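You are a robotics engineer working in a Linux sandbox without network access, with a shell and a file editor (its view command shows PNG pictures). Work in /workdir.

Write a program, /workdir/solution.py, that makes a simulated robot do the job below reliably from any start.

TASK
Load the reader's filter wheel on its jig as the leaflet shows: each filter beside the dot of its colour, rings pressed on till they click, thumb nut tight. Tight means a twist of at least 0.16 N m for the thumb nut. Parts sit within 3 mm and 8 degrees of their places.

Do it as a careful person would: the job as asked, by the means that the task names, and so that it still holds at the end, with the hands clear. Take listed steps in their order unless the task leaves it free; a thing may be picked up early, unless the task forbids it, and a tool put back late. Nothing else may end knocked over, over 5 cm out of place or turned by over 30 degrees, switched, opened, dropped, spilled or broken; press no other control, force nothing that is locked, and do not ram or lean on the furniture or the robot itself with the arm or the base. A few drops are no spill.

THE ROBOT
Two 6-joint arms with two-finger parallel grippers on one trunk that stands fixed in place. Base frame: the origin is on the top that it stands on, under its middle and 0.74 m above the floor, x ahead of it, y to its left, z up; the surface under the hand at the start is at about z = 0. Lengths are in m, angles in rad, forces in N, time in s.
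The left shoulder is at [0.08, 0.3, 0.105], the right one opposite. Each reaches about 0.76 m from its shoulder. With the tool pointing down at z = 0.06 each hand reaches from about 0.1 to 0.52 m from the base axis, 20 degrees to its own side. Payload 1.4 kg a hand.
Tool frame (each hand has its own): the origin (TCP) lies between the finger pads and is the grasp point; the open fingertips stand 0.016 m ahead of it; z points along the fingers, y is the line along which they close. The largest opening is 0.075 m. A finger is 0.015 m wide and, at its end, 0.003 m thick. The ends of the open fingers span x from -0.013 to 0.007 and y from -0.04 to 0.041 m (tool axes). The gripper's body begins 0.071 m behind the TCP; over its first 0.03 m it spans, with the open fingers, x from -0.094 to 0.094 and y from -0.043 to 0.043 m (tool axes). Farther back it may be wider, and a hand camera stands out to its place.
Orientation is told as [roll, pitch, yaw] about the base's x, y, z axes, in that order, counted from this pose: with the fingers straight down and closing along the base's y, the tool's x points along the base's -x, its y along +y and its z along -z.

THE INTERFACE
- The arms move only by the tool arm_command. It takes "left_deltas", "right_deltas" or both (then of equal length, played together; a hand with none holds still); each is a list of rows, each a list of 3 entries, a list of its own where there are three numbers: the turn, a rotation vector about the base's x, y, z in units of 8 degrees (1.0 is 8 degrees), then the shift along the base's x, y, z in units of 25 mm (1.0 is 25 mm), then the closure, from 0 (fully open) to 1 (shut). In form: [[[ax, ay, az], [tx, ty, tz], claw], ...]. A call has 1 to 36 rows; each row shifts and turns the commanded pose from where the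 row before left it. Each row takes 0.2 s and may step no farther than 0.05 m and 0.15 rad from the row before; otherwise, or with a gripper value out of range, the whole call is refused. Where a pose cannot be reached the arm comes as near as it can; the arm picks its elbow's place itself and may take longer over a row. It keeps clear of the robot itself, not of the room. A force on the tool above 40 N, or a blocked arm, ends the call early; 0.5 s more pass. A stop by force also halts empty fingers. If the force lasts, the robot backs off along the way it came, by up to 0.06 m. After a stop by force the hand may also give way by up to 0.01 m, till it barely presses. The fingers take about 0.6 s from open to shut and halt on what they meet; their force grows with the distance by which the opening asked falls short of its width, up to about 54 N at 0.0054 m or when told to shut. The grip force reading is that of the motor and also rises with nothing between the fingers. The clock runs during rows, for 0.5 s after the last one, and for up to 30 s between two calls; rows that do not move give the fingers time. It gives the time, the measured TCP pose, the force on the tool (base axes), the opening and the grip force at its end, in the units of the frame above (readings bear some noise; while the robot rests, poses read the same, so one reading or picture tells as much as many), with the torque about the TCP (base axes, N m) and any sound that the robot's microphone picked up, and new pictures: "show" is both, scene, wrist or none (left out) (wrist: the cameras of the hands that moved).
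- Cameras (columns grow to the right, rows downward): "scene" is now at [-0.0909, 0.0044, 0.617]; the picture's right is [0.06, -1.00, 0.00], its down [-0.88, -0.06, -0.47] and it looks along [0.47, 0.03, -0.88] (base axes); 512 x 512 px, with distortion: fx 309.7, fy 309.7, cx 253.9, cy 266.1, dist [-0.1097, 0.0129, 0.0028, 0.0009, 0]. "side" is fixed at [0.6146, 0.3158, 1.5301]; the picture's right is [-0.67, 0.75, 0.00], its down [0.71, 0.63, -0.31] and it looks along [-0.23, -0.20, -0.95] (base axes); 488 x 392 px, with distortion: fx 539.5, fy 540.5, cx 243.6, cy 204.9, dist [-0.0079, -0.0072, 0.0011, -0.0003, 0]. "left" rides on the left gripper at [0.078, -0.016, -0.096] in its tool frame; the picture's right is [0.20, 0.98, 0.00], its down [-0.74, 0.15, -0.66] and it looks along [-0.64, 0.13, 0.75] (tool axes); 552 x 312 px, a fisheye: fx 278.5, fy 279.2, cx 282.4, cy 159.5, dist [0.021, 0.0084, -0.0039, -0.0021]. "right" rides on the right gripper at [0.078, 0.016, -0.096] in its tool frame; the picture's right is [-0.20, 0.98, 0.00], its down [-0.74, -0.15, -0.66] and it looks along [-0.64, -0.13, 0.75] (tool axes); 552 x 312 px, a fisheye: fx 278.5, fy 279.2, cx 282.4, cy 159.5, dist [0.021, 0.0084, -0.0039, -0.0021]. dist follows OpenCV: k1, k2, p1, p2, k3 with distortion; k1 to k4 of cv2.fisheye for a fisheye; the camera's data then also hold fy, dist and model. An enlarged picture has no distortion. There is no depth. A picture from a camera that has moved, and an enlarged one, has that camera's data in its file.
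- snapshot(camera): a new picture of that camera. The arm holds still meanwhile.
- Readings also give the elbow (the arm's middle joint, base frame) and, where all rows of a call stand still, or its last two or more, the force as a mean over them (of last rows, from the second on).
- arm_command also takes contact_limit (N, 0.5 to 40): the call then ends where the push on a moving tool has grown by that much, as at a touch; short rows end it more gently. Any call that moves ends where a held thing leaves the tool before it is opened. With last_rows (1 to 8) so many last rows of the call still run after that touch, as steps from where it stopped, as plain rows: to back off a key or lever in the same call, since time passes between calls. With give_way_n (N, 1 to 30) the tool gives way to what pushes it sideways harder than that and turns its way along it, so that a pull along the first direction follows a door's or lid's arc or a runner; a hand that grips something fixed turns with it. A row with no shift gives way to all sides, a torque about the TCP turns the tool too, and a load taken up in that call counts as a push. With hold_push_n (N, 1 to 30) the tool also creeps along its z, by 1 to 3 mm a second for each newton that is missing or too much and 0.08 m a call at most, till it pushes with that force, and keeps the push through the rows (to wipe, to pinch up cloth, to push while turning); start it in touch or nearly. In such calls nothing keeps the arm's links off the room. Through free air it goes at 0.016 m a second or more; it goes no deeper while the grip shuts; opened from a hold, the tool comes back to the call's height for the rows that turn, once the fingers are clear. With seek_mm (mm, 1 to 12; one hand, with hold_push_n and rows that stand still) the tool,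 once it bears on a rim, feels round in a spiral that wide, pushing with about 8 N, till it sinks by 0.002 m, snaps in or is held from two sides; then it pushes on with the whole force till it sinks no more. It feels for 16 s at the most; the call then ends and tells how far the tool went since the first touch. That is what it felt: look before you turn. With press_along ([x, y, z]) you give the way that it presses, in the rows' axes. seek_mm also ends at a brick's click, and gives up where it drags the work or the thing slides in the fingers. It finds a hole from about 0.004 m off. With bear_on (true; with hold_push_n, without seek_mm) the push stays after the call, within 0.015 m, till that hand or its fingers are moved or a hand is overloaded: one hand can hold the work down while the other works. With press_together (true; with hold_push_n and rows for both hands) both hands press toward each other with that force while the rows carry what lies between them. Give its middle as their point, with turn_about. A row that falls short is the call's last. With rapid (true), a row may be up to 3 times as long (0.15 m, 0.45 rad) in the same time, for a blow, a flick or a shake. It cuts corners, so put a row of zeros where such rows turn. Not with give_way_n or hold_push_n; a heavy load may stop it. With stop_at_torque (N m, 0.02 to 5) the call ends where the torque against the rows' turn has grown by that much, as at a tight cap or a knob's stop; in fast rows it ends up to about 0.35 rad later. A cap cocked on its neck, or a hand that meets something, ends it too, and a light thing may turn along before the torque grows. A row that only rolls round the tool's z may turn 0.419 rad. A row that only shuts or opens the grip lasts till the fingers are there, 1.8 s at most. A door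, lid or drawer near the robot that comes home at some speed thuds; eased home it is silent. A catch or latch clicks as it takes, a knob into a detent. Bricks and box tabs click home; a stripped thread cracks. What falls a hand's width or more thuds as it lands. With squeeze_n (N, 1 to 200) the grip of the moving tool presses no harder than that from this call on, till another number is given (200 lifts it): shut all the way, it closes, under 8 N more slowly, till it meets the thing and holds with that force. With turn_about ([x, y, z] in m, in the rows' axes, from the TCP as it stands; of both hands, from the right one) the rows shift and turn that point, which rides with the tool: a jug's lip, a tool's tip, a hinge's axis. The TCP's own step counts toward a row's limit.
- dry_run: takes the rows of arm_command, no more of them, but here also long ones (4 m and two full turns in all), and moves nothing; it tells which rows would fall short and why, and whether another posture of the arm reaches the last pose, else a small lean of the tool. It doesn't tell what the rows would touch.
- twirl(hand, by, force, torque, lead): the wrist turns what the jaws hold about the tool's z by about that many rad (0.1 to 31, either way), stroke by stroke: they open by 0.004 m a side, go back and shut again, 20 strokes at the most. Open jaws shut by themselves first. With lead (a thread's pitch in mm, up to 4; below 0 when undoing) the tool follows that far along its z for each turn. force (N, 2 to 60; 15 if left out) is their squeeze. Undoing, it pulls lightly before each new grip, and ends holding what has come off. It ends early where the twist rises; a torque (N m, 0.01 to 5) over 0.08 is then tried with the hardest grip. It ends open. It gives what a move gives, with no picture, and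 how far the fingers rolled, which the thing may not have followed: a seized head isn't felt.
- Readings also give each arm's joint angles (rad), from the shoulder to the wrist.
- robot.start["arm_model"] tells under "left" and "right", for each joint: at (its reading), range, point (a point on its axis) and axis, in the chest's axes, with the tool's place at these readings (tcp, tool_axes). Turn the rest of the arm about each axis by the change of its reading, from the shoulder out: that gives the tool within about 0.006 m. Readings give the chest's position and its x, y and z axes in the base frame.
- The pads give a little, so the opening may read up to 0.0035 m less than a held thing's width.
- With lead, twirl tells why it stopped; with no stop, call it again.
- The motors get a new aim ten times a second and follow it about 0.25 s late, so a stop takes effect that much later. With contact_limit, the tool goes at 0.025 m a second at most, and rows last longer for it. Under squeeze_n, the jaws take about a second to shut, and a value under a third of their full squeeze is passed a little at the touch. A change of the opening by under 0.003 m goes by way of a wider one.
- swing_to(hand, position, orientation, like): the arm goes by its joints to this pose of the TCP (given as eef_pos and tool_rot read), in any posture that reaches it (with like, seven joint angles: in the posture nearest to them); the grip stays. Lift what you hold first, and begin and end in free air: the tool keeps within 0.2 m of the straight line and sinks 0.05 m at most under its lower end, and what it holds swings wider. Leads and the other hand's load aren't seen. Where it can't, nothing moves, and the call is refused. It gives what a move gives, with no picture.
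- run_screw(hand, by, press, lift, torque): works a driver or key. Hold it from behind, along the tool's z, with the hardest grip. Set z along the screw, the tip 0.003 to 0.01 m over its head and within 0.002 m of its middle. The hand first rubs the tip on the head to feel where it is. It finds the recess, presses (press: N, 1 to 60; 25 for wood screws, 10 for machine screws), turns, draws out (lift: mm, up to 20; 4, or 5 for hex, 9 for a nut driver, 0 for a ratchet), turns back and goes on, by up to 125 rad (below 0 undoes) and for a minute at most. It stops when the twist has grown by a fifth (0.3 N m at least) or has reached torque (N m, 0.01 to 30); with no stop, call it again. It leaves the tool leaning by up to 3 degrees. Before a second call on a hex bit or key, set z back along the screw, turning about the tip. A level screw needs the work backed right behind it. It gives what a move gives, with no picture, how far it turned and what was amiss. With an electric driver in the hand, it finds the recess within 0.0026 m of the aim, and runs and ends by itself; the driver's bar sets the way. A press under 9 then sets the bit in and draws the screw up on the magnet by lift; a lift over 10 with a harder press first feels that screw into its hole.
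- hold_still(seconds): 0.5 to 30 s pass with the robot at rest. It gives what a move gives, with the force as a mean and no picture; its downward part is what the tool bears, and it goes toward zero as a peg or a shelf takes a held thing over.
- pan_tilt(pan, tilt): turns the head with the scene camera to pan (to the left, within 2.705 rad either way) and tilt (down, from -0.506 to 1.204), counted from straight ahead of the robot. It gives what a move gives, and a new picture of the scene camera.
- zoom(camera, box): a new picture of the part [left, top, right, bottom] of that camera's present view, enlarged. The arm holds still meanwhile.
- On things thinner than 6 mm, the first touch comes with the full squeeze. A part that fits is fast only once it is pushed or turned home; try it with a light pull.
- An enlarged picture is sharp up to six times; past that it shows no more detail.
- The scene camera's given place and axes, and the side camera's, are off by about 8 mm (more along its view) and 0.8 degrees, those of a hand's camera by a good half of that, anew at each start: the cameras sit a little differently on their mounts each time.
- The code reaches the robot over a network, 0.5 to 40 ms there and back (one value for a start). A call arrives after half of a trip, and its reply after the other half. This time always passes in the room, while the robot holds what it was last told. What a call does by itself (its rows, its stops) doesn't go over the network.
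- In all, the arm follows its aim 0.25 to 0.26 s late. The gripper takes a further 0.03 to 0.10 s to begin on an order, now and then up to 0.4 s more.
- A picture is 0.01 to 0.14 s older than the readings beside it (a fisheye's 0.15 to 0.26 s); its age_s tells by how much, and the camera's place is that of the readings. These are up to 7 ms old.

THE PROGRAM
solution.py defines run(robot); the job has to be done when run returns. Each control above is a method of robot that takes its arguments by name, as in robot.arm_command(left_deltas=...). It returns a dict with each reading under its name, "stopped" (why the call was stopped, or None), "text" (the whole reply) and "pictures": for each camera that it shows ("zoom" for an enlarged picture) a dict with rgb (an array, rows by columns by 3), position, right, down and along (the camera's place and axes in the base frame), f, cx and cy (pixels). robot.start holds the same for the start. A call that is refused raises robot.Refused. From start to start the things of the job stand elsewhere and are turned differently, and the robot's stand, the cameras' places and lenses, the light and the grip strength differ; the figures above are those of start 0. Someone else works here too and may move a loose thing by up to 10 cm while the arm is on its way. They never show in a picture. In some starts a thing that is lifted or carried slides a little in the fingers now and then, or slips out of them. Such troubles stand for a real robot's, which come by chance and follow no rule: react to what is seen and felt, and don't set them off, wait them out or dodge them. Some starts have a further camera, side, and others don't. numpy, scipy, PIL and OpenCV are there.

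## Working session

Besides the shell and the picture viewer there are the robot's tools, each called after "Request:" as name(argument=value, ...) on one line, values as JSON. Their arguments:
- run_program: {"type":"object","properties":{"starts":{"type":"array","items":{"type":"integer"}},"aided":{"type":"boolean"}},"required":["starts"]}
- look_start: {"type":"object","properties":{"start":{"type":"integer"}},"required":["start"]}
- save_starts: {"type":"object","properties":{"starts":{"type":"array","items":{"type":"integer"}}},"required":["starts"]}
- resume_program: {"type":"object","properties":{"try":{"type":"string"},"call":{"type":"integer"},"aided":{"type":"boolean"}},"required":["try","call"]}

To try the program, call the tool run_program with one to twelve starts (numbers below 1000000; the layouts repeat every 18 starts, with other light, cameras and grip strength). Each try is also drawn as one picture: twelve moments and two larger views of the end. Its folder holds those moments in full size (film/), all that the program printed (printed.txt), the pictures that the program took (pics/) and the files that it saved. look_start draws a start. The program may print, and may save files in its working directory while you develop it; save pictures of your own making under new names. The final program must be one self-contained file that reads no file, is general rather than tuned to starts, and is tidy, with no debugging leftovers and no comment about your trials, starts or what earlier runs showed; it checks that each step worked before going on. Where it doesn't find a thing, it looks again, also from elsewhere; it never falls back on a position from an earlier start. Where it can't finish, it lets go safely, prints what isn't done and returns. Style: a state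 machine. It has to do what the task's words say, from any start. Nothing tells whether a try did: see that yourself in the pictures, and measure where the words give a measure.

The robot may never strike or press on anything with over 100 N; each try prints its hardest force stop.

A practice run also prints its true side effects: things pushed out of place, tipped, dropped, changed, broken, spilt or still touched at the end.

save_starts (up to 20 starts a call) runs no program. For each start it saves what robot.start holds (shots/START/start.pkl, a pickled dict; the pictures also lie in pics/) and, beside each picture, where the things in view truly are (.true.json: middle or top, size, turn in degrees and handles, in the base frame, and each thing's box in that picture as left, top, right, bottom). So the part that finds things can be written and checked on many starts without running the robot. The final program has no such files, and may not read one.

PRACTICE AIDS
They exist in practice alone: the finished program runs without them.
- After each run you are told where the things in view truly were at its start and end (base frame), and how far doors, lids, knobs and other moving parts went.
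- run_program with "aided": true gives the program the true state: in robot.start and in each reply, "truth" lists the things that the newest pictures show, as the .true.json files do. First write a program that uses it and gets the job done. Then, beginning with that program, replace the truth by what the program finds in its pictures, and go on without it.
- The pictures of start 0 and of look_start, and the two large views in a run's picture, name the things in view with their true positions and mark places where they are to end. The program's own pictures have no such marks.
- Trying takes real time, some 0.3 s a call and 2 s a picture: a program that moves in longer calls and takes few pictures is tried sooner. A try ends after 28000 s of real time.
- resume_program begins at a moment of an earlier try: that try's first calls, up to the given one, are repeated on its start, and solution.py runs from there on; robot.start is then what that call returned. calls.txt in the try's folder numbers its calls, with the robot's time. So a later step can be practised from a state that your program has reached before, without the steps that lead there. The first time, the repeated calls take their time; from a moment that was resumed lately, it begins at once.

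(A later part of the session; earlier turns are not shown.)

```bash
cd /workdir && cat src/f_bench.py
```

```text
# ---------------------------------------------------------------- the bench: looking, and keeping clear

# How unsure a pose is at first, and how far it may change unnoticed, by where the thing is.
ON_TABLE = spread((0.1, 0.1, 20), (30, 30, 0.2))
PUSHED = spread((0.05, 0.05, 4), (6, 6, 0.1))
GRIPPED = spread((0.5, 1.0, 0.7), (1.0, 0.4, 0.7))
SLIPPED = spread((1, 4, 2), (2, 0.3, 2))
FIXED = spread(0.01, 0.01)
PICTURE_NOISE = np.diag(spread(0.1, 0.12) ** 2)
EDGE_ERROR = 0.12 * MM


class Head:
    """The head with the scene camera."""

    side = "scene"

    def __init__(self, robot, belief):
        self.robot, self.lens = robot, robot.start["pictures"]["scene"]
        self.camera = Body(belief, self, np.eye(4), spread(0.7, (5, 5, 7)))
        self.belief = belief

    def pose(self):
        return camera_pose(self.lens)

    def effect(self, point):
        return np.zeros((6, len(self.belief.mean)))

    def face(self, point):
        """Turns to the point and returns the whole view."""
        way = point - self.pose()[:3, 3]
        tilt = np.clip(np.arctan2(-way[2], norm(way[:2])), 0, 1.2)
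        lens = self.robot.pan_tilt(pan=float(np.arctan2(way[1], way[0])), tilt=float(tilt))["pictures"]["scene"]
        matrix = np.array([[lens["f"], 0, lens["cx"]], [0, lens["f"], lens["cy"]], [0, 0, 1]])
        self.lens = lens
        return View({**lens, "rgb": cv2.undistort(lens["rgb"], matrix, np.array(lens.get("dist", np.zeros(5))))}, self.camera)

    def sees(self, point):
        middle = np.array(self.lens["rgb"].shape[1::-1]) / 2
        return (np.abs(lens_pixel(self.lens, apply(inv(self.pose()), point)) - middle) < middle / 2).all()


class Clutter:
    """A map, in the jig's frame, of where something that isn't part of the job stands on the table."""

    CELL, REACH, HEIGHT = 4 * MM, 1.0, 0.135

    def __init__(self, jig, views, things, feet):
        ticks = np.arange(-self.REACH, self.REACH, self.CELL)
        cells = np.stack(np.meshgrid(ticks, ticks, [0.0], indexing="ij"), axis=-1)[:, :, 0]
        places, x, y = apply(jig.pose(), cells), cells[..., 0], cells[..., 1]
        eye = views[0].pose[:3, 3]
        # The jig, its leaflet, the parts and the arms' flat feet are known by name.
        known = (np.abs(x) < 0.1) & (np.abs(y) < 0.11) | (x < -0.11) & (np.abs(y) < 0.24)
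        beside = np.zeros(known.shape, bool)
        for foot in feet:
            known |= (np.abs(places - foot) < (0.1, 0.15, 1)).all(axis=-1)
        for thing in things:
            shadow = (thing.place() - eye) * (1, 1, 0) * thing.kind.height / eye[2] / 2
            gap = np.linalg.norm(places - thing.place() - shadow, axis=-1) - thing.kind.radius - norm(shadow)
            known, beside = known | (gap < 4 * MM), beside | (gap < (0.07 if thing is jig else 0.02))
        taken = ~known & ~self.bare(views, places, beside & ~known)
        solid = cv2.morphologyEx(taken.astype(np.uint8), cv2.MORPH_OPEN, np.ones((3, 3), np.uint8))
        outside, inside = (cv2.distanceTransform(mask, cv2.DIST_L2, 5) for mask in (1 - solid, solid))
        self.jig, self.distances = jig, (outside - inside) * self.CELL

    @staticmethod
    def bare(views, places, sample):
        """The places where some view shows the table, whose tint is the commonest among the sample."""
        shown, light = [], []
        for view in views:
            view.pose = view.mount @ view.camera.local()
            pixels = view.pixels(places)
            shown.append(view.shows(pixels.reshape(-1, 2)).reshape(sample.shape))
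            light.append(np.log(np.maximum(view.sample(pixels), 1)))
        shown, light = np.array(shown), np.array(light)
        tints = light[..., ::2] - light[..., 1:2]
        some = tints[shown & sample][::(shown & sample).sum() // 800 + 1]
        commonest = some[(np.linalg.norm(some - some[:, None], axis=-1) < 0.05).sum(axis=0).argmax()]
        alike = shown & (np.linalg.norm(tints - commonest, axis=-1) < 0.09)
        return (alike & (light[..., 1] > np.median(light[alike & sample, 1]) - 0.6)).any(axis=0)

    def gaps(self, points):
        local = apply(inv(self.jig.pose()), points)
        cell = np.clip(np.round((local[..., :2] + self.REACH) / self.CELL).astype(int), 0, len(self.distances) - 1)
        return to_block(self.distances[cell[..., 0], cell[..., 1]], local[..., 2] - self.HEIGHT)


def to_block(sideways, above):
    """The distance from a block that stands on the table, below zero inside it."""
    return np.where((sideways > 0) & (above > 0), np.hypot(sideways, above), np.maximum(sideways, above))


class Bench:
    """All that is known of the table and what stands on it."""

    def __init__(self, robot):
        self.robot, self.belief = robot, Belief()
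        self.head = Head(robot, self.belief)
        self.arms = [Arm(robot, side, self.belief) for side in ("left", "right")]
        self.things, self.jig, self.clutter = [], None, None

    def loose(self, kind=None, colour=""):
        """The parts of that kind and colour, or all parts, that are known to stand about."""
        return [thing for thing in self.things if thing.parent is None
                and (thing.kind in PARTS if kind is None else thing.kind is kind and thing.colour == colour)]

    def forget(self, thing):
        thing.attach(None, thing.pose(), ON_TABLE)
        self.things = [other for other in self.things if other is not thing]

    def view(self, owner, point, radius):
        """An enlarged picture of what lies within radius of point, by the head's or a hand's camera."""
        lens, local = owner.lens, apply(inv(owner.camera.pose()), point)
        size = np.array(lens["rgb"].shape[1::-1])
        half = np.clip(lens["f"] * np.arctan(radius / norm(local)), size[0] / 12, size[0] / 2.5)
        keep = np.minimum(half, size / 2)
        middle = np.clip(lens_pixel(lens, local), keep, size - keep)
        box = np.r_[np.maximum(middle - half, 0), np.minimum(middle + half, size)].astype(int)
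        return View(self.robot.zoom(camera=owner.side, box=box.tolist())["pictures"]["zoom"], owner.camera)

    def gaze(self, point, radius):
        """A view by the head's camera."""
        if not self.head.sees(point):
            self.head.face(point)
        return self.view(self.head, point, radius)

    def look(self, arm, point, radius):
        """A view by the arm's camera, with the arm's fingers marked in it."""
        view = self.view(arm, point, radius)
        for corners in finger_pieces(arm.opening):
            view.cover(apply(arm.pose(), corners))
        return view

    def match(self, body, shape, view, slack):
        """Looks for a body's shape in a view; slack is how far it may have moved."""
        view.pose, guess, axes = view.camera.pose(), body.pose(), turned(body.base())
        effect = body.effect(guess[:3, 3]) - view.camera.effect(guess[:3, 3])
        doubt = effect @ self.belief.cov @ effect.T + axes @ np.diag(slack ** 2) @ axes.T + PICTURE_NOISE
        hidden = self.screen(view, body)
        first = Matcher(view, shape, guess, doubt, hidden).best()
        if first is None or first.share > 0.65:
            return first
        second = Matcher(view, shape, guess, doubt + np.diag(spread(0.6, 2) ** 2), hidden).best()
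        return second if second is not None and second.share > first.share + 0.12 else first

    def screen(self, view, body):
        """A test for which points the things other than body hide from the view."""
        eye, place = view.pose[:3, 3], body.place()
        others = [(thing.kind.shape, inv(thing.pose())) for thing in self.things
                  if thing is not body and norm(thing.place() - place) < 0.22]

        def hidden(points):
            out = np.zeros(len(points), bool)
            for shape, frame in others:
                out |= shape.hides(apply(frame, points), apply(frame, eye), 0.6 * MM)
            return out
        return hidden

    def learn(self, body, view, match, slack, only_news=False):
        """Takes a match into the belief. One that surprises is put down to the body's having moved."""
        origin = body.place()
        effect = body.effect(origin) - view.camera.effect(origin)
        miss, noise = difference(match.pose, body.pose()) + match.rest, match.noise + PICTURE_NOISE
        if isinstance(body, Thing):
            blur, ray = EDGE_ERROR / body.kind.radius, origin - view.pose[:3, 3]
            noise[:3, :3] += np.eye(3) * (2 * blur) ** 2
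            noise[3:, 3:] += np.outer(ray, ray) * (blur / 2) ** 2
        if self.belief.surprise(effect, miss, noise) > 20:
            self.belief.widen(body.block, slack)
        elif only_news:
            return
        if self.belief.surprise(effect, miss, noise) > 20 and isinstance(view.camera.parent, Arm):
            self.belief.widen(view.camera.parent.local, 1.5 * Arm.LOCAL_DOUBT)
        self.belief.update(effect, miss, noise)

    def sight(self, thing, view, slack, only_news=False):
        """Finds a known thing in a view and learns from it; tells whether it is there."""
        match = self.match(thing, thing.kind.shape, view, slack)
        if match is None or match.share < thing.kind.least_share or match.count < 30:
            return False
        if thing.parent is None and thing.kind is not JIG and colour_name(view, thing.kind, match.pose) != thing.colour:
            return False
        if thing.kind.mark and slack is not FIXED and turn_to_mark(view, thing.kind, match.pose):
            return False
        self.learn(thing, view, match, slack, only_news)
        return True

    def take_bearings(self, landmark, view):
        """Sights a fixed thing in a hand's view. If it isn't where it should be, that is put down to the arm."""
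        arm, before = view.camera.parent, self.belief.cov.copy()
        arm.has_bearings = self.sight(landmark, view, FIXED)
        if not arm.has_bearings:
            self.belief.widen(arm.block, Arm.MODEL_DOUBT)
            self.belief.widen(arm.local, 8 * Arm.LOCAL_DOUBT)
            arm.has_bearings = self.sight(landmark, view, FIXED)
        if not arm.has_bearings:
            self.belief.cov = before
        return arm.has_bearings

    def calibrate(self, arm):
        """Finds how the arm's camera sits by where it shows the fingers."""
        fingers = Body(self.belief, arm, np.eye(4), FIXED)
        view = self.view(arm, apply(arm.pose(), (0, 0, 0.004)), 0.058)
        match = self.match(fingers, fingers_shape(arm.opening), view, FIXED)
        if match is None or match.share < 0.6:
            return False
        self.learn(fingers, view, match, FIXED)
        return True

    def vacant(self, place, radius):
        """Whether something of that radius could stand at place, going by what is known."""
        if self.jig is not None:
            x, y, _ = apply(inv(self.jig.pose()), place)
            if (abs(x) < 0.075 + radius / 2 and abs(y) < 0.085 + radius / 2) or (x < -0.15 and abs(y) < 0.24):
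                return False
        return all(norm((thing.place() - place)[:2]) > thing.kind.radius + radius - 0.006
                   for thing in self.things if thing.parent is None and thing is not self.jig)

    def scan(self, view, middle, reach, kinds):
        """Adds the things of these kinds that a view shows on the table within reach of middle."""
        found = []
        for kind in kinds:
            doubt = np.diag(spread((0.5, 0.5, 2), (3, 3, 2)) ** 2)
            for spot in spots(view, kind, middle, reach):
                frame = upright([*spot, 0])
                if not self.vacant(frame[:3, 3], kind.radius) or colour_name(view, kind, frame) is None:
                    continue
                if kind.mark:
                    frame = upright(frame[:3, 3], direction(view, kind, frame[:3, 3]))
                match = Matcher(view, kind.shape, frame, doubt).best()
                if match is not None and kind.mark:
                    turn = turn_to_mark(view, kind, match.pose)
                    match = None if turn is None else Matcher(view, kind.shape, frame @ upright((0, 0, 0), turn), doubt).best()
                if match is not None and match.share > 0.62 and match.count > 30:
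                    found.append((match, kind, colour_name(view, kind, match.pose)))
        for match, kind, colour in sorted(found, key=lambda entry: -entry[0].share):
            place = match.pose[:3, 3] * (1, 1, 0)
            if colour is not None and self.vacant(place, kind.radius):
                self.things.append(Thing(self.belief, kind, colour, upright(place, yaw_of(match.pose)), ON_TABLE))
                self.learn(self.things[-1], view, match, FIXED)

    def refresh(self, view, middle, reach):
        """Brings what is known of the loose parts within reach of middle up to date."""
        for thing in self.loose():
            if norm((thing.place() - middle)[:2]) < reach + thing.kind.radius and self.in_plain_sight(thing, view):
                if not self.sight(thing, view, PUSHED):
                    self.forget(thing)
        self.scan(view, middle, reach + 0.03, PARTS)

    def in_plain_sight(self, thing, view):
        points = ring_of_points(thing.pose(), thing.kind.radius, thing.kind.bulk[0][1])
        return (view.shows(view.pixels(points)) & ~self.screen(view, thing)(points)).mean() > 0.85

    def clearance(self, points, ignored=(), table=True):
        """The least distance to the table and the known things on it for each set of points (sets x points x 3)."""
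        def to_cylinder(place, radius, height):
            return to_block(np.hypot(points[..., 0] - place[0], points[..., 1] - place[1]) - radius,
                            points[..., 2] - place[2] - height)

        gaps = [to_cylinder(np.zeros(3), 0.06, 0.7), points[..., 2] + (0 if table else 1)]
        for arm in self.arms:
            sideways = (np.abs(points - arm.chain.foot)[..., :2] - (0.035, 0.1)).max(axis=-1)
            gaps += [to_block(sideways, points[..., 2] - 0.005)] + [to_cylinder(arm.chain.foot, 0.07, 0.3)] * (arm not in ignored)
        if self.jig is not None:
            x, y, z = np.moveaxis(apply(inv(self.jig.pose()), points), -1, 0)
            plate = to_block(np.maximum(np.abs(x) - 0.08, np.abs(y) - 0.09), z - 0.008)
            leaflet = np.maximum.reduce([0.87 * (x + 0.135 + 0.55 * z), np.abs(y) - 0.22, z - 0.27])
            gaps += [plate, leaflet]
        low, high = points.min(axis=(0, 1)) - 0.1, points.max(axis=(0, 1)) + 0.1
        gaps += [to_cylinder(thing.place(), *cylinder) for thing in self.things for cylinder in thing.kind.bulk
                 if thing not in ignored and (low < thing.place()).all() and (thing.place() < high).all()]
        return np.min([gap.min(axis=-1) for gap in gaps], axis=0)

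    def elbow_room(self, points):
        """The same for all that isn't known by name; till that is mapped, it may be anywhere."""
        gaps = points[..., 2] - Clutter.HEIGHT if self.clutter is None else self.clutter.gaps(points)
        return gaps.min(axis=-1)
```

```bash
cd /workdir && cat src/g_plan.py
```

```text
# ---------------------------------------------------------------- choosing grips and ways

YAWS = np.arange(-180, 180, 10) * DEG
TILTS = np.r_[-32:-8:6, -8:37:4] * DEG
APPROACH = 0.028                # the hand comes straight down on a part from this height
OPEN_PLAY, RELEASE_PLAY = 0.013, 0.006


@dataclass(frozen=True)
class Fit:
    """How a kind of part goes on. The wheel's seat is on the jig, that of all others on the wheel."""

    seat: float                 # the height of its seat there
    hover: float                # how far above the seat it is clear of everything
    gate: float                 # how far above the seat it is about to meet what it fits
    view: float                 # the radius of the view that shows it and what it goes on


FITS = {WHEEL: Fit(0.0143, 0.057, 0.027, 0.12), FILTER: Fit(0.003, 0.03, 0.0115, 0.065), RING: Fit(0.008, 0.03, 0.016, 0.065),
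        COVER: Fit(0.0256, 0.033, 0.027, 0.09), NUT: Fit(0.0426, 0.02, 0.01, 0.09)}


def grip_pose(kind, place, yaw, tilt):
    """Where the tool holds an upright part that stands at place."""
    rotation = tool_rotation(yaw, tilt)
    position = place - rotation @ (-0.001, 0, 0.012)
    lowest = min((rotation @ (x, 0, 0.016))[2] for x in (-0.007, 0.005))
    position[2] = place[2] + kind.height - kind.bite - lowest
    return pose(position, rotation)


def hand_yaw(frame):
    return np.arctan2(-frame[..., 0, 1], frame[..., 1, 1])


@dataclass
class Plan:
    """One way to move a part: with which arm, and how the hand stands as it takes it and lets it go."""

    cost: float
    arm: Arm
    tilt: float
    pick_yaw: float
    put_yaw: float
    halt: np.ndarray = None     # where on the table it goes, if it has to be taken anew from there


class Planner:
    def __init__(self, bench):
        self.bench = bench
        self.failed = []            # (arm, tool pose) of the grips that didn't work out

    def costs(self, arm, frames, lift, opening, thing):
        """How awkward each tool pose is, with the way straight up from it; infinite if it won't do."""
        bench, chain, cost = self.bench, arm.chain, np.full(len(frames), np.inf)
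        if norm(frames[0, :3, 3] - chain.foot) > 0.66:
            return cost
        joints, miss = chain.inverse(arm.readings_for([*frames, *(raised(frame, lift) for frame in frames)], 1))
        good = (miss.reshape(2, -1) < 0.3 * MM).all(axis=0)
        if not good.any():
            return cost
        frames, joints, hand = frames[good], joints[np.tile(good, 2)], hand_points(opening, arm.side)
        to_ends = np.minimum(joints - chain.low, chain.high - joints).min(axis=1).reshape(2, -1).min(axis=0)
        to_self = chain.self_room(joints, hand[hand[:, 2] < -0.05]).reshape(2, -1).min(axis=0)
        points = spread_over(frames, hand)
        tips, rest = (bench.clearance(points[:, some], (arm, thing)) for some in (hand[:, 2] > 0.008, hand[:, 2] < 0.008))
        twist = np.abs(wrap(hand_yaw(frames) - chain.azimuth(frames[:, :3, 3])))
        cost[good] = (np.where((tips > 0.4 * MM) & (rest > 2.5 * MM) & (to_self > 0.034), 0, np.inf) + 0.25 * twist
                      + 3 * MM / np.clip(rest, MM, 12 * MM) + 25 * np.maximum(0.22 - to_ends, 0) ** 2
                      + (np.maximum(0.06 - to_self, 0) / 0.01) ** 2 + 60 * np.maximum(0.025 - bench.elbow_room(points), 0))
        for failed in (frame for other, frame in self.failed if other is arm):
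            cost[good] += 1.5 * (np.linalg.norm((frames - failed)[:, :3] * (1, 1, 1, 8), axis=(1, 2)) < 0.3)
        return cost

    def grips(self, arm, thing, place, lift=APPROACH, play=OPEN_PLAY):
        """The cost of holding the thing at place, by yaw and tilt."""
        frames = np.array([grip_pose(thing.kind, place, yaw, tilt) for yaw in YAWS for tilt in TILTS])
        return self.costs(arm, frames, lift, thing.kind.width + play, thing).reshape(len(YAWS), len(TILTS))

    def allows(self, arm, thing, grip):
        return self.costs(arm, grip[None], APPROACH, thing.kind.width + OPEN_PLAY, thing)[0] < np.inf

    def strokes(self, arm, nut, place):
        """The cost of beginning a clockwise stroke on the nut at place, and its length, by yaw and tilt."""
        costs = self.grips(arm, nut, place, 0.012)
        lengths = np.cumprod([np.roll(costs, count, axis=0) < 2 for count in range(15)], axis=0).sum(axis=0) - 1
        return np.where(lengths > 3, costs + 0.15 * (14 - lengths), np.inf), lengths * (YAWS[1] - YAWS[0])

    def fittings(self, arm, thing, seat):
        """The cost of holding the thing as it goes on its seat, by yaw and tilt."""
        if thing.kind is NUT:
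            return self.strokes(arm, thing, seat[:3, 3])[0]
        return self.grips(arm, thing, seat[:3, 3], FITS[thing.kind].hover, RELEASE_PLAY)

    @staticmethod
    def pair(arm, picks, puts, turn):
        """The best plan from the two tables of costs; turn is by how much the part has to turn, if it matters."""
        total = picks[:, None] + puts[None] + 1.2 * np.abs(TILTS)
        if turn is not None:
            total[np.abs(wrap(YAWS - YAWS[:, None] - turn)) > 5.01 * DEG] = np.inf
        pick, put, tilt = np.unravel_index(total.argmin(), total.shape)
        return Plan(total.min(), arm, TILTS[tilt], YAWS[pick], YAWS[put])

    def direct(self, thing, seat, picks, puts):
        """The best plan to take the thing to its seat with one grip, given each arm's tables of costs."""
        turn = wrap(yaw_of(seat) - yaw_of(thing.pose())) if thing.kind.mark else None
        return min((self.pair(arm, picks[arm], puts[arm], turn) for arm in picks), key=lambda plan: plan.cost)

    def free_places(self, thing, arms):
        """Places on the table with room for the thing and a hand, the handiest for the arms first."""
        bench = self.bench
        places = np.stack(np.meshgrid(np.arange(0.1, 0.6, 0.02), np.arange(-0.8, 0.8, 0.02), [0.0]), axis=-1).reshape(-1, 1, 3)
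        room = np.minimum(bench.clearance(places, (thing,), table=False), bench.elbow_room(places) - 0.05) - thing.kind.radius
        places, room = places[room > 0.012, 0], room[room > 0.012]
        bother = 0.2 * np.linalg.norm(places - thing.place(), axis=1) - 3 * np.minimum(room, 0.04)
        for arm in arms:
            bother += np.abs(np.linalg.norm(places - arm.chain.foot, axis=1) - 0.3) ** 2 * 5
        chosen = []
        for place in places[np.argsort(bother)[:150]]:
            if all(norm(place - other) > 0.05 for other in chosen):
                chosen.append(place)
        return chosen[:3]

    def indirect(self, thing, seat, picks, puts):
        """The first half of the best plan to take the thing to its seat by way of a halt on the table."""
        best = Plan(np.inf, None, 0, 0, 0)
        for first in (arm for arm in picks if np.isfinite(picks[arm]).any()):
            for second in (arm for arm in puts if np.isfinite(puts[arm]).any()):
                for place in self.free_places(thing, (first, second)):
                    there = {arm: self.grips(arm, thing, place) for arm in {first, second}}
                    for turn in YAWS if thing.kind.mark else [None]:
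                        yaw = yaw_of(thing.pose()) + (turn or 0)
                        plan = self.pair(first, picks[first], there[first], turn)
                        plan.cost += self.pair(second, there[second], puts[second], None if turn is None else yaw_of(seat) - yaw).cost
                        plan.halt = upright(place, yaw)
                        best = min(best, plan, key=lambda plan: plan.cost)
        return best

    def way(self, arm, goal, load=None):
        """Readings along a clear way through the air to the goal, or as near to it as the joints allow."""
        points = hand_points(max(arm.opening, 0.03), arm.side)
        if load is not None:
            points = np.vstack([points, ring_of_points(load.local(), load.kind.radius, 0)])
        here, best = arm.pose(), None
        for rise in (0, 0.025, 0.05, 0.08, 0.12, 0.17):
            top = min(here[2, 3], goal[2, 3]) + rise
            stops = [backed(frame, max(top - frame[2, 3], 0)) for frame in (here, goal)] + [goal]
            joints = np.vstack([arm.joints, arm.chain.inverse(arm.readings_for(stops), 0.02)[0]])
            joints = np.vstack([np.linspace(one, two, int(np.abs(two - one).max() / 0.07) + 2)[1:]
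                                for one, two in zip(joints, joints[1:])])
            readings = arm.chain.forward(joints)[0]
            frames = np.array([here] + [nudged(reading, error) for reading, error in zip(readings, arm.errors(joints))])
            swept = spread_over(frames, points)
            gaps = np.minimum.reduce([self.bench.clearance(swept, (arm, load)), self.bench.elbow_room(swept),
                                      2 * (arm.chain.self_room(np.vstack([arm.joints, joints]), points) - 0.04)])
            wanted = np.minimum(*(gaps[end] + 0.25 * np.linalg.norm((frames - frames[end])[:, :2, 3], axis=1) for end in (0, -1)))
            spare = (gaps - np.minimum(wanted, 0.031) + MM).min()
            if best is None or spare > best[0]:
                best = spare, readings
            if spare >= 0:
                break
        return best[1]
```

```bash
cd /workdir && cat src/h_job.py
```

```text
# ---------------------------------------------------------------- the job

LOOKOUT = 0.07                  # the hand first looks at a part from this height above its grip
ASIDE = 100 * DEG               # how far an idle arm swings out
MOST_ROUNDS = 10                # times that a part is fetched for one step
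NUT_SQUEEZE, NUT_TWIST = 35, 0.35
MOST_STROKES = 45


class State(Enum):
    SURVEY = auto()
    CHOOSE = auto()
    SEARCH = auto()
    READ_DOTS = auto()
    APPROACH = auto()
    GRIP = auto()
    CARRY = auto()
    ALIGN = auto()
    INSERT = auto()
    PRESS = auto()
    START_NUT = auto()
    TURN_NUT = auto()
    RELEASE = auto()
    SET_DOWN = auto()
    RECOVER = auto()
    FINISH = auto()
    END = auto()


@dataclass(eq=False)
class Step:
    kind: Kind
    pocket: int = None
    colour: str = ""
    done: bool = False

    @property
    def seat(self):
        """Where its part belongs, on the jig or the wheel."""
        offset = 0 if self.pocket is None else POCKET_RADIUS * heading(POCKET_ANGLES[self.pocket])
        return pose(offset + UP * FITS[self.kind].seat)

    @property
    def name(self):
        where = "" if self.pocket is None else f" at pocket {self.pocket + 1}"
        return f"{self.colour} {self.kind.name}{where}".strip()


class Job:
    """The state machine. Each state is the method of its name, which returns the next state."""

    def __init__(self, robot):
        self.robot, self.bench = robot, Bench(robot)
        self.planner = Planner(self.bench)
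        self.steps = [Step(WHEEL), *(Step(kind, pocket) for kind in (FILTER, RING) for pocket in range(6)), Step(COVER), Step(NUT)]
        self.step = self.part = self.plan = self.wheel = None
        self.rounds = self.searches = self.misfits = self.strokes = 0

    def run(self, state=State.SURVEY):
        while state is not State.END:
            try:
                state = getattr(self, state.name.lower())()
            except self.robot.Refused:
                state = State.END if state is State.FINISH else State.FINISH if state is State.RECOVER else State.RECOVER
        undone = [step.name for step in self.waiting]
        print("Not done: " + ", ".join(undone) if undone else "The filter wheel is loaded.")

    # ------------------------------------------------------------ what is at hand

    @property
    def waiting(self):
        return [step for step in self.steps if not step.done]

    @property
    def arm(self):
        return self.plan.arm

    @property
    def base(self):
        return self.wheel or self.bench.jig

    def seat(self, step=None):
        return self.base.pose() @ (step or self.step).seat

    def holding(self):
        return self.part is not None and self.part.parent is self.arm and self.arm.opening > self.part.kind.width - 0.007

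    def all_found(self):
        """Whether every part that is still needed is known to stand somewhere."""
        names = {kind: [thing.colour for thing in self.bench.loose() if thing.kind is kind] for kind in PARTS}
        found = {kind: len(set(names[kind]) if kind is FILTER else names[kind]) for kind in PARTS}
        return all(found[kind] >= sum(step.kind is kind for step in self.waiting) for kind in PARTS)

    def hand_for(self, frame):
        """Where the tool has to be for the part in it to stand at frame."""
        hand = frame @ inv(self.part.local())
        if self.part.kind.mark:
            return hand
        return frame @ upright((0, 0, 0), self.plan.put_yaw - hand_yaw(hand)) @ inv(self.part.local())

    def offset(self):
        """How far the part is from its seat."""
        return self.part.place() - self.seat()[:3, 3]

    # ------------------------------------------------------------ moving about and looking round

    def travel(self, arm, goal, snug=True):
        load = self.part if self.part is not None and self.part.parent is arm else None
        return arm.glide(self.planner.way(arm, goal, load), 0.035, snug)

    def park(self, arm, swing=ASIDE):
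        """Takes the arm up and out of the way: to its own side, or straight ahead."""
        azimuth = swing * np.sign(arm.chain.foot[1])
        goal = pose(arm.chain.foot + (0.37 if swing else 0.3) * heading(azimuth) + 0.21 * UP, tool_rotation(azimuth, 30 * DEG))
        if norm(arm.place() - goal[:3, 3]) > 0.04:
            self.travel(arm, goal, snug=False)

    def make_way(self, arm):
        for other in self.bench.arms:
            if other is not arm:
                self.park(other)

    def panorama(self):
        return [self.bench.head.face(np.array([0.25, y, 0])) for y in (-0.45, 0.45, 0)]

    def lookouts(self, places, radius):
        """Rounds of views of the places: the head's with the arms aside and ahead, then a hand's of each."""
        bench = self.bench
        for swing in (ASIDE, 0):
            for arm in bench.arms:
                self.park(arm, swing)
            yield ((bench.gaze(place, radius), place) for place in places)
        for place in places:
            arm = min(bench.arms, key=lambda arm: norm(place - arm.chain.foot))
            azimuth, distance = arm.chain.azimuth(place), norm((place - arm.chain.foot)[:2])
            reach = np.clip(distance - 0.12, 0.15, 0.36)
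            self.make_way(arm)
            self.travel(arm, pose(arm.chain.foot + reach * heading(azimuth) + 0.17 * UP,
                                  tool_rotation(azimuth, np.interp(distance, (0.2, 0.55), (0, 28 * DEG)))), snug=False)
            yield [(bench.look(arm, place, radius), place)]

    def find(self, kinds, middle, enough):
        """Scans the table round middle for these kinds till enough() holds; tells whether it does."""
        places = [middle * (1, 1, 0) + (x, y, 0) for y in (0, -0.28, 0.28) for x in (0.07, -0.18)]
        for views in self.lookouts(places, 0.2):
            for view, place in views:
                self.bench.scan(view, place, 0.2, kinds)
            if enough():
                return True
        return False

    # ------------------------------------------------------------ finding and choosing

    def survey(self):
        bench, eye = self.bench, self.bench.head.pose()
        ahead = np.array([0.36, 0.45 * eye[1, 2] / eye[0, 2], 0])
        views = self.panorama()
        for arm in bench.arms:
            bench.calibrate(arm)
            self.park(arm)
        views += self.panorama()
        if not self.find([JIG], ahead, lambda: bench.loose(JIG)):
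            return State.FINISH
        bench.jig = bench.loose(JIG)[0]
        bench.sight(bench.jig, bench.gaze(bench.jig.place(), 0.13), PUSHED)
        self.find(PARTS, bench.jig.place(), self.all_found)
        bench.clutter = Clutter(bench.jig, views, bench.things, [arm.chain.foot for arm in bench.arms])
        return State.CHOOSE

    def search(self):
        self.searches += 1
        for thing in self.bench.loose():
            self.bench.forget(thing)
        self.find(PARTS, self.bench.jig.place(), self.all_found)
        return State.CHOOSE

    def read_dots(self):
        """Gives each pocket the colour of its dot."""
        bench, wheel, names = self.bench, self.wheel, [None] * 6
        for [(view, _)] in self.lookouts([wheel.place()], 0.085):
            if bench.sight(wheel, view, FIXED):
                names = [dot_name(view, wheel.pose(), angle) or name for angle, name in zip(POCKET_ANGLES, names)]
            unseen = set(HUES) - set(names)
            if len(unseen) == names.count(None) <= 1:
                for step in self.steps:
                    if step.kind is FILTER:
                        step.colour = names[step.pocket] or unseen.pop()
                return State.CHOOSE
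        return State.FINISH

    def choose(self):
        """Of the steps that are due, picks the one that is easiest to do, its part and the grip."""
        bench, planner = self.bench, self.planner
        self.rounds += 1
        if not self.waiting or self.rounds > MOST_ROUNDS:
            return State.FINISH
        kind = self.waiting[0].kind
        if kind is FILTER and not self.waiting[0].colour:
            return State.READ_DOTS
        choices = [(step, thing) for step in self.waiting if step.kind is kind for thing in bench.loose(kind, step.colour)]
        picks, puts = {}, {}
        for step, thing in choices:
            if thing not in picks:
                picks[thing] = {arm: planner.grips(arm, thing, thing.place()) for arm in bench.arms}
            if step not in puts:
                puts[step] = {arm: planner.fittings(arm, thing, self.seat(step)) for arm in bench.arms}
        options = [(planner.direct(thing, self.seat(step), picks[thing], puts[step]), step, thing) for step, thing in choices]
        options.sort(key=lambda option: option[0].cost)
        if options and options[0][0].cost > 3:
            for step, thing in {thing: (step, thing) for _, step, thing in options[::-1]}.values():
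                options.append((planner.indirect(thing, self.seat(step), picks[thing], puts[step]), step, thing))
            options.sort(key=lambda option: option[0].cost)
        if not options or options[0][0].cost == np.inf:
            return State.SEARCH if self.searches < 3 else State.FINISH
        self.plan, self.step, self.part = options[0]
        self.misfits = 0
        return State.APPROACH

    # ------------------------------------------------------------ fetching a part

    def grip_place(self):
        return grip_pose(self.part.kind, self.part.place(), self.plan.pick_yaw, self.plan.tilt)

    def approach(self):
        """Goes above the part and sees that it is there and that the fingers have room round it."""
        bench, arm, part, plan = self.bench, self.arm, self.part, self.plan
        self.make_way(arm)
        arm.closure = 1 - (part.kind.width + OPEN_PLAY) / 0.075
        if plan.halt is None and (part.kind is WHEEL or not arm.has_bearings):
            # A loose part may have been moved, so it is no good as the first thing for a hand to go by.
            self.travel(arm, raised(grip_pose(part.kind, self.seat()[:3, 3], plan.put_yaw, plan.tilt), FITS[part.kind].hover))
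            bench.take_bearings(self.base, bench.look(arm, self.base.place() + 0.01 * UP, 0.12))
        if not self.travel(arm, backed(self.grip_place(), LOOKOUT)):
            return State.RECOVER
        place = part.place()
        view = bench.look(arm, place, 0.12)
        if not bench.sight(part, view, PUSHED):
            bench.forget(part)
        bench.refresh(view, place, 0.08)
        if part not in bench.things or not self.planner.allows(arm, part, self.grip_place()):
            return State.CHOOSE
        if not self.travel(arm, raised(self.grip_place(), APPROACH)):
            return State.RECOVER
        if not bench.sight(part, bench.look(arm, part.place() + 0.01 * UP, part.kind.radius + 0.015), PUSHED):
            return State.RECOVER
        return State.GRIP

    def grip(self):
        bench, arm, part = self.bench, self.arm, self.part
        goal, kind = self.grip_place(), part.kind
        for _ in range(3):
            if not arm.move(goal):
                return State.RECOVER
            miss = norm(arm.place() - goal[:3, 3])
            if not 2 * MM < miss < 5 * MM:
                break
        if miss > 3 * MM:
            return State.RECOVER
        arm.set_opening(0)
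        if not -5 * MM < arm.opening - kind.width < 2 * MM:
            return State.RECOVER
        held = inv(arm.pose()) @ part.pose()
        held[1, 3] -= apply(held, UP * (kind.height - kind.bite / 2))[1]
        part.attach(arm, held, GRIPPED)
        arm.move(raised(arm.pose(), APPROACH))
        if not self.holding():
            return State.RECOVER
        if not bench.sight(part, bench.look(arm, part.place() + 0.01 * UP, kind.radius + 0.01), SLIPPED):
            return State.SET_DOWN
        return State.CARRY if self.plan.halt is None else State.SET_DOWN

    def carry(self):
        goal = self.hand_for(raised(self.seat(), FITS[self.part.kind].hover))
        return State.ALIGN if self.travel(self.arm, goal) and self.holding() else State.RECOVER

    # ------------------------------------------------------------ fitting it

    def inspect(self):
        """Looks at the part in the hand and at what it goes on; tells whether the part shows."""
        bench, part = self.bench, self.part
        view = bench.look(self.arm, part.place() + 0.005 * UP, FITS[part.kind].view)
        seen = bench.sight(part, view, SLIPPED, only_news=True)
        bench.take_bearings(self.base, view)
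        return seen

    def align(self):
        """Brings the part down to its gate, right above its seat."""
        fit, arm = FITS[self.part.kind], self.arm
        stops = [((0, 0, fit.gate), 0.8 * MM)]
        if self.part.kind is WHEEL and self.offset()[2] > fit.gate + 0.01:
            # The stud passes the flat side of the wheel's bore first.
            stops[:0] = [((MM, 0, fit.hover), MM), ((MM, 0, fit.gate), 3 * MM)]
        seen, sure = self.inspect(), arm.has_bearings
        for aim, tolerance in stops:
            for leeway in np.array([0, 0.1, 0.3, 0.5, 0.8, 1.7]) * MM:
                goal = self.seat() @ pose(aim)
                miss = self.part.place() - goal[:3, 3]
                if seen and sure and norm(miss[:2]) < tolerance + leeway and abs(miss[2]) < 3 * MM:
                    break
                goal = goal if seen and sure else raised(self.part.pose(), 0.005)
                if not arm.move(self.hand_for(goal), snug=True) or not self.holding():
                    return State.RECOVER
                seen, sure = self.inspect(), sure or arm.has_bearings
            else:
                return State.SET_DOWN
        return State.START_NUT if self.part.kind is NUT else State.INSERT

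    def insert(self):
        """Lowers the part bit by bit. Where it lags behind, it has met a rim, and the hand feels for the hole."""
        arm, felt = self.arm, False
        aim = self.offset()[2]
        while aim > MM:
            depth = aim + 0.5 * MM if aim < 0.013 else 0.009
            arm.lower(depth)
            aim -= depth
            if not self.holding():
                return State.RECOVER
            if self.offset()[2] - max(aim, 0) > 4 * MM:
                if felt:
                    return self.misfit()
                arm.send([arm.row()] * 2, hold_push_n=8, seek_mm=3, press_along=[0, 0, -1])
                felt, aim = True, self.offset()[2]
        self.inspect()
        if self.offset()[2] > 4 * MM or norm(self.offset()[:2]) > 4 * MM:
            return self.misfit()
        return State.PRESS if self.part.kind is RING else State.RELEASE

    def misfit(self):
        """Lifts the part off again, to try anew from above or with another grip."""
        self.misfits += 1
        self.arm.move(raised(self.arm.pose(), max(FITS[self.part.kind].gate - self.offset()[2], 0)), 0.004)
        return State.RECOVER if not self.holding() else State.ALIGN if self.misfits < 3 else State.SET_DOWN

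    def press(self):
        """Presses a ring till it clicks."""
        arm = self.arm
        for push in (8, 16, 24):
            if "snap" in arm.heard:
                break
            arm.send([arm.row()] * 8, hold_push_n=push, press_along=[0, 0, -1])
        return State.RELEASE if "snap" in arm.heard else self.misfit()

    def stroke(self, angle, pace=7 * DEG, **options):
        """Turns the hand clockwise about the stud; tells whether the twist stopped it."""
        arm, axis = self.arm, pose(self.part.place())
        turns = np.linspace(0, -angle, int(angle / pace) + 2)
        readings = arm.readings_for([axis @ upright((0, 0, 0), turn) @ inv(axis) @ arm.pose() for turn in turns])
        rows = [arm.row(difference(after, before)) for before, after in zip(readings, readings[1:])]
        return "torque" in (arm.send(rows + [arm.row()] * 2, stop_at_torque=NUT_TWIST, **options)["stopped"] or "")

    def start_nut(self):
        """Sets the nut on the stud, gives it its first stroke, and tries it with a light pull."""
        arm, nut = self.arm, self.part
        lengths = self.planner.strokes(arm, nut, self.seat()[:3, 3])[1]
        length = lengths[np.abs(wrap(YAWS - self.plan.put_yaw)).argmin(), np.abs(TILTS - self.plan.tilt).argmin()]
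        arm.lower(self.offset()[2] - 0.005)
        self.stroke(max(length, 40 * DEG), hold_push_n=3, press_along=[0, 0, -1])
        height = self.offset()[2]
        arm.lower(-0.007)
        if not self.holding():
            return State.RECOVER
        if self.offset()[2] - height > 4 * MM:
            self.misfits += 1
            return State.CARRY if self.misfits < 4 else State.SET_DOWN
        arm.lower(0.007)
        self.let_go(pose(UP * (FITS[NUT].seat + height)))
        self.strokes = 0
        return State.TURN_NUT

    def turn_nut(self):
        """Takes the nut anew and turns it by a stroke. It is tight when it stands on its seat and bears the twist."""
        bench, arm, nut = self.bench, self.arm, self.part
        self.strokes += 1
        costs, lengths = self.planner.strokes(arm, nut, self.seat()[:3, 3])
        if self.strokes > MOST_STROKES or costs.min() == np.inf:
            return State.FINISH
        best = np.unravel_index((costs + 0.5 * np.abs(TILTS - self.plan.tilt)).argmin(), costs.shape)
        tilt, back = TILTS[best[1]], (YAWS[best[0]] - hand_yaw(arm.pose()) + 1) % (2 * np.pi) - 1
        yaws = hand_yaw(arm.pose()) + np.linspace(0, back, 12)
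        tilts = np.linspace(self.plan.tilt, tilt, 12)
        arm.glide(arm.readings_for([grip_pose(NUT, nut.place(), *angles) for angles in zip(yaws, tilts)]), 0.035)
        self.plan.tilt = tilt
        bench.belief.widen(nut.block, spread(0, (0, 0, 0.5)))
        view = bench.look(arm, nut.place() + 0.005 * UP, FITS[NUT].view)
        bench.take_bearings(self.base, view)
        if not bench.sight(nut, view, SLIPPED):
            self.rounds += 1
            return State.TURN_NUT if self.rounds % 3 else State.RECOVER
        if norm(arm.place() - grip_pose(NUT, nut.place(), yaws[-1], tilt)[:3, 3]) > 2 * MM:
            arm.move(grip_pose(NUT, nut.place(), yaws[-1], tilt))
        arm.set_opening(0, squeeze_n=NUT_SQUEEZE)
        self.step.done = self.stroke(lengths[best]) and self.offset()[2] < 2 * MM and self.bears_twist()
        arm.set_opening(NUT.width + OPEN_PLAY)
        return State.FINISH if self.step.done else State.TURN_NUT

    def bears_twist(self):
        """Turns on in small steps; tells whether the twist, read at rest, reaches what is wanted."""
        arm, axis = self.arm, pose(self.part.place())
        for _ in range(10):
            before, after = arm.readings_for([arm.pose(), axis @ upright((0, 0, 0), -2 * DEG) @ inv(axis) @ arm.pose()])
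            if arm.send([arm.row(difference(after, before))] + [arm.row()] * 2)[f"{arm.side}_ft_torque"][2] > NUT_TWIST:
                return True
        return False

    def let_go(self, seat):
        self.arm.set_opening(self.part.kind.width + (OPEN_PLAY if self.part.kind is NUT else RELEASE_PLAY))
        self.part.attach(self.base, seat, spread((0.3, 0.3, 1), (0.3, 0.3, 0.5)))

    def release(self):
        """Lets go, and sees that the part sits where it belongs."""
        bench, arm, part = self.bench, self.arm, self.part
        self.let_go(self.step.seat)
        for height in (0.03, 0.015, 0.015):
            self.travel(arm, raised(arm.pose(), height), snug=False)
            view = bench.look(arm, part.place() + 0.005 * UP, FITS[part.kind].view)
            seen = bench.take_bearings(self.base, view) and bench.sight(part, view, PUSHED if part.kind is WHEEL else SLIPPED)
            if seen and norm(self.offset()) < 2.5 * MM:
                self.step.done, self.rounds, self.searches = True, 0, 0
                self.wheel = self.wheel or part
                return State.CHOOSE
        return State.RECOVER

    # ------------------------------------------------------------ when it doesn't go straight

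    def set_down(self):
        """Stands the part on the table, at its planned halt or any free place, to take it anew."""
        arm, part, plan = self.arm, self.part, self.plan
        if plan.halt is None:
            for place in self.planner.free_places(part, [arm]):
                costs = self.planner.grips(arm, part, place)[:, np.abs(TILTS - plan.tilt).argmin()]
                if costs.min() < np.inf:
                    plan.put_yaw = YAWS[costs.argmin()]
                    plan.halt = upright(place, yaw_of(part.pose()) + plan.put_yaw - hand_yaw(arm.pose()))
                    break
            else:
                return State.FINISH
        if not self.travel(arm, self.hand_for(raised(plan.halt, APPROACH))) or not self.holding():
            return State.RECOVER
        self.bench.sight(part, self.bench.look(arm, part.place(), part.kind.radius + 0.02), SLIPPED, only_news=True)
        arm.move(self.hand_for(raised(plan.halt, 0.006)))
        arm.lower(part.place()[2] + 2 * MM)
        arm.set_opening(part.kind.width + OPEN_PLAY)
        part.attach(None, upright(part.place() * (1, 1, 0), yaw_of(part.pose())), PUSHED)
        self.travel(arm, raised(arm.pose(), APPROACH), snug=False)
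        return State.CHOOSE

    def recover(self):
        """Backs off. A part that isn't in the hand as it should be is looked for anew."""
        if self.plan is None:
            return State.FINISH
        bench, arm, part = self.bench, self.arm, self.part
        self.rounds += 1
        if part.parent is None:
            self.planner.failed.append((arm, self.grip_place()))
        if not self.holding() and not self.step.done:
            bench.forget(part)
            arm.set_opening(part.kind.width + OPEN_PLAY)
        self.travel(arm, backed(arm.pose(), 0.04), snug=False)
        if self.rounds > MOST_ROUNDS:
            return State.FINISH
        return State.SET_DOWN if self.holding() else State.SEARCH

    def finish(self):
        """Lets go of whatever is still held, on what lies below it, and takes both hands clear."""
        if self.plan is not None:
            arm = self.arm
            if self.holding():
                arm.send(arm.rows([raised(arm.command, -self.part.place()[2])], 0.004), contact_limit=12)
                self.part.attach(None, self.part.pose(), PUSHED)
            arm.set_opening(max(arm.opening, self.part.kind.width + OPEN_PLAY))
            self.travel(arm, raised(arm.pose(), 0.04), snug=False)
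        for arm in self.bench.arms:
            self.park(arm)
        return State.END


def run(robot):
    Job(robot).run()
```

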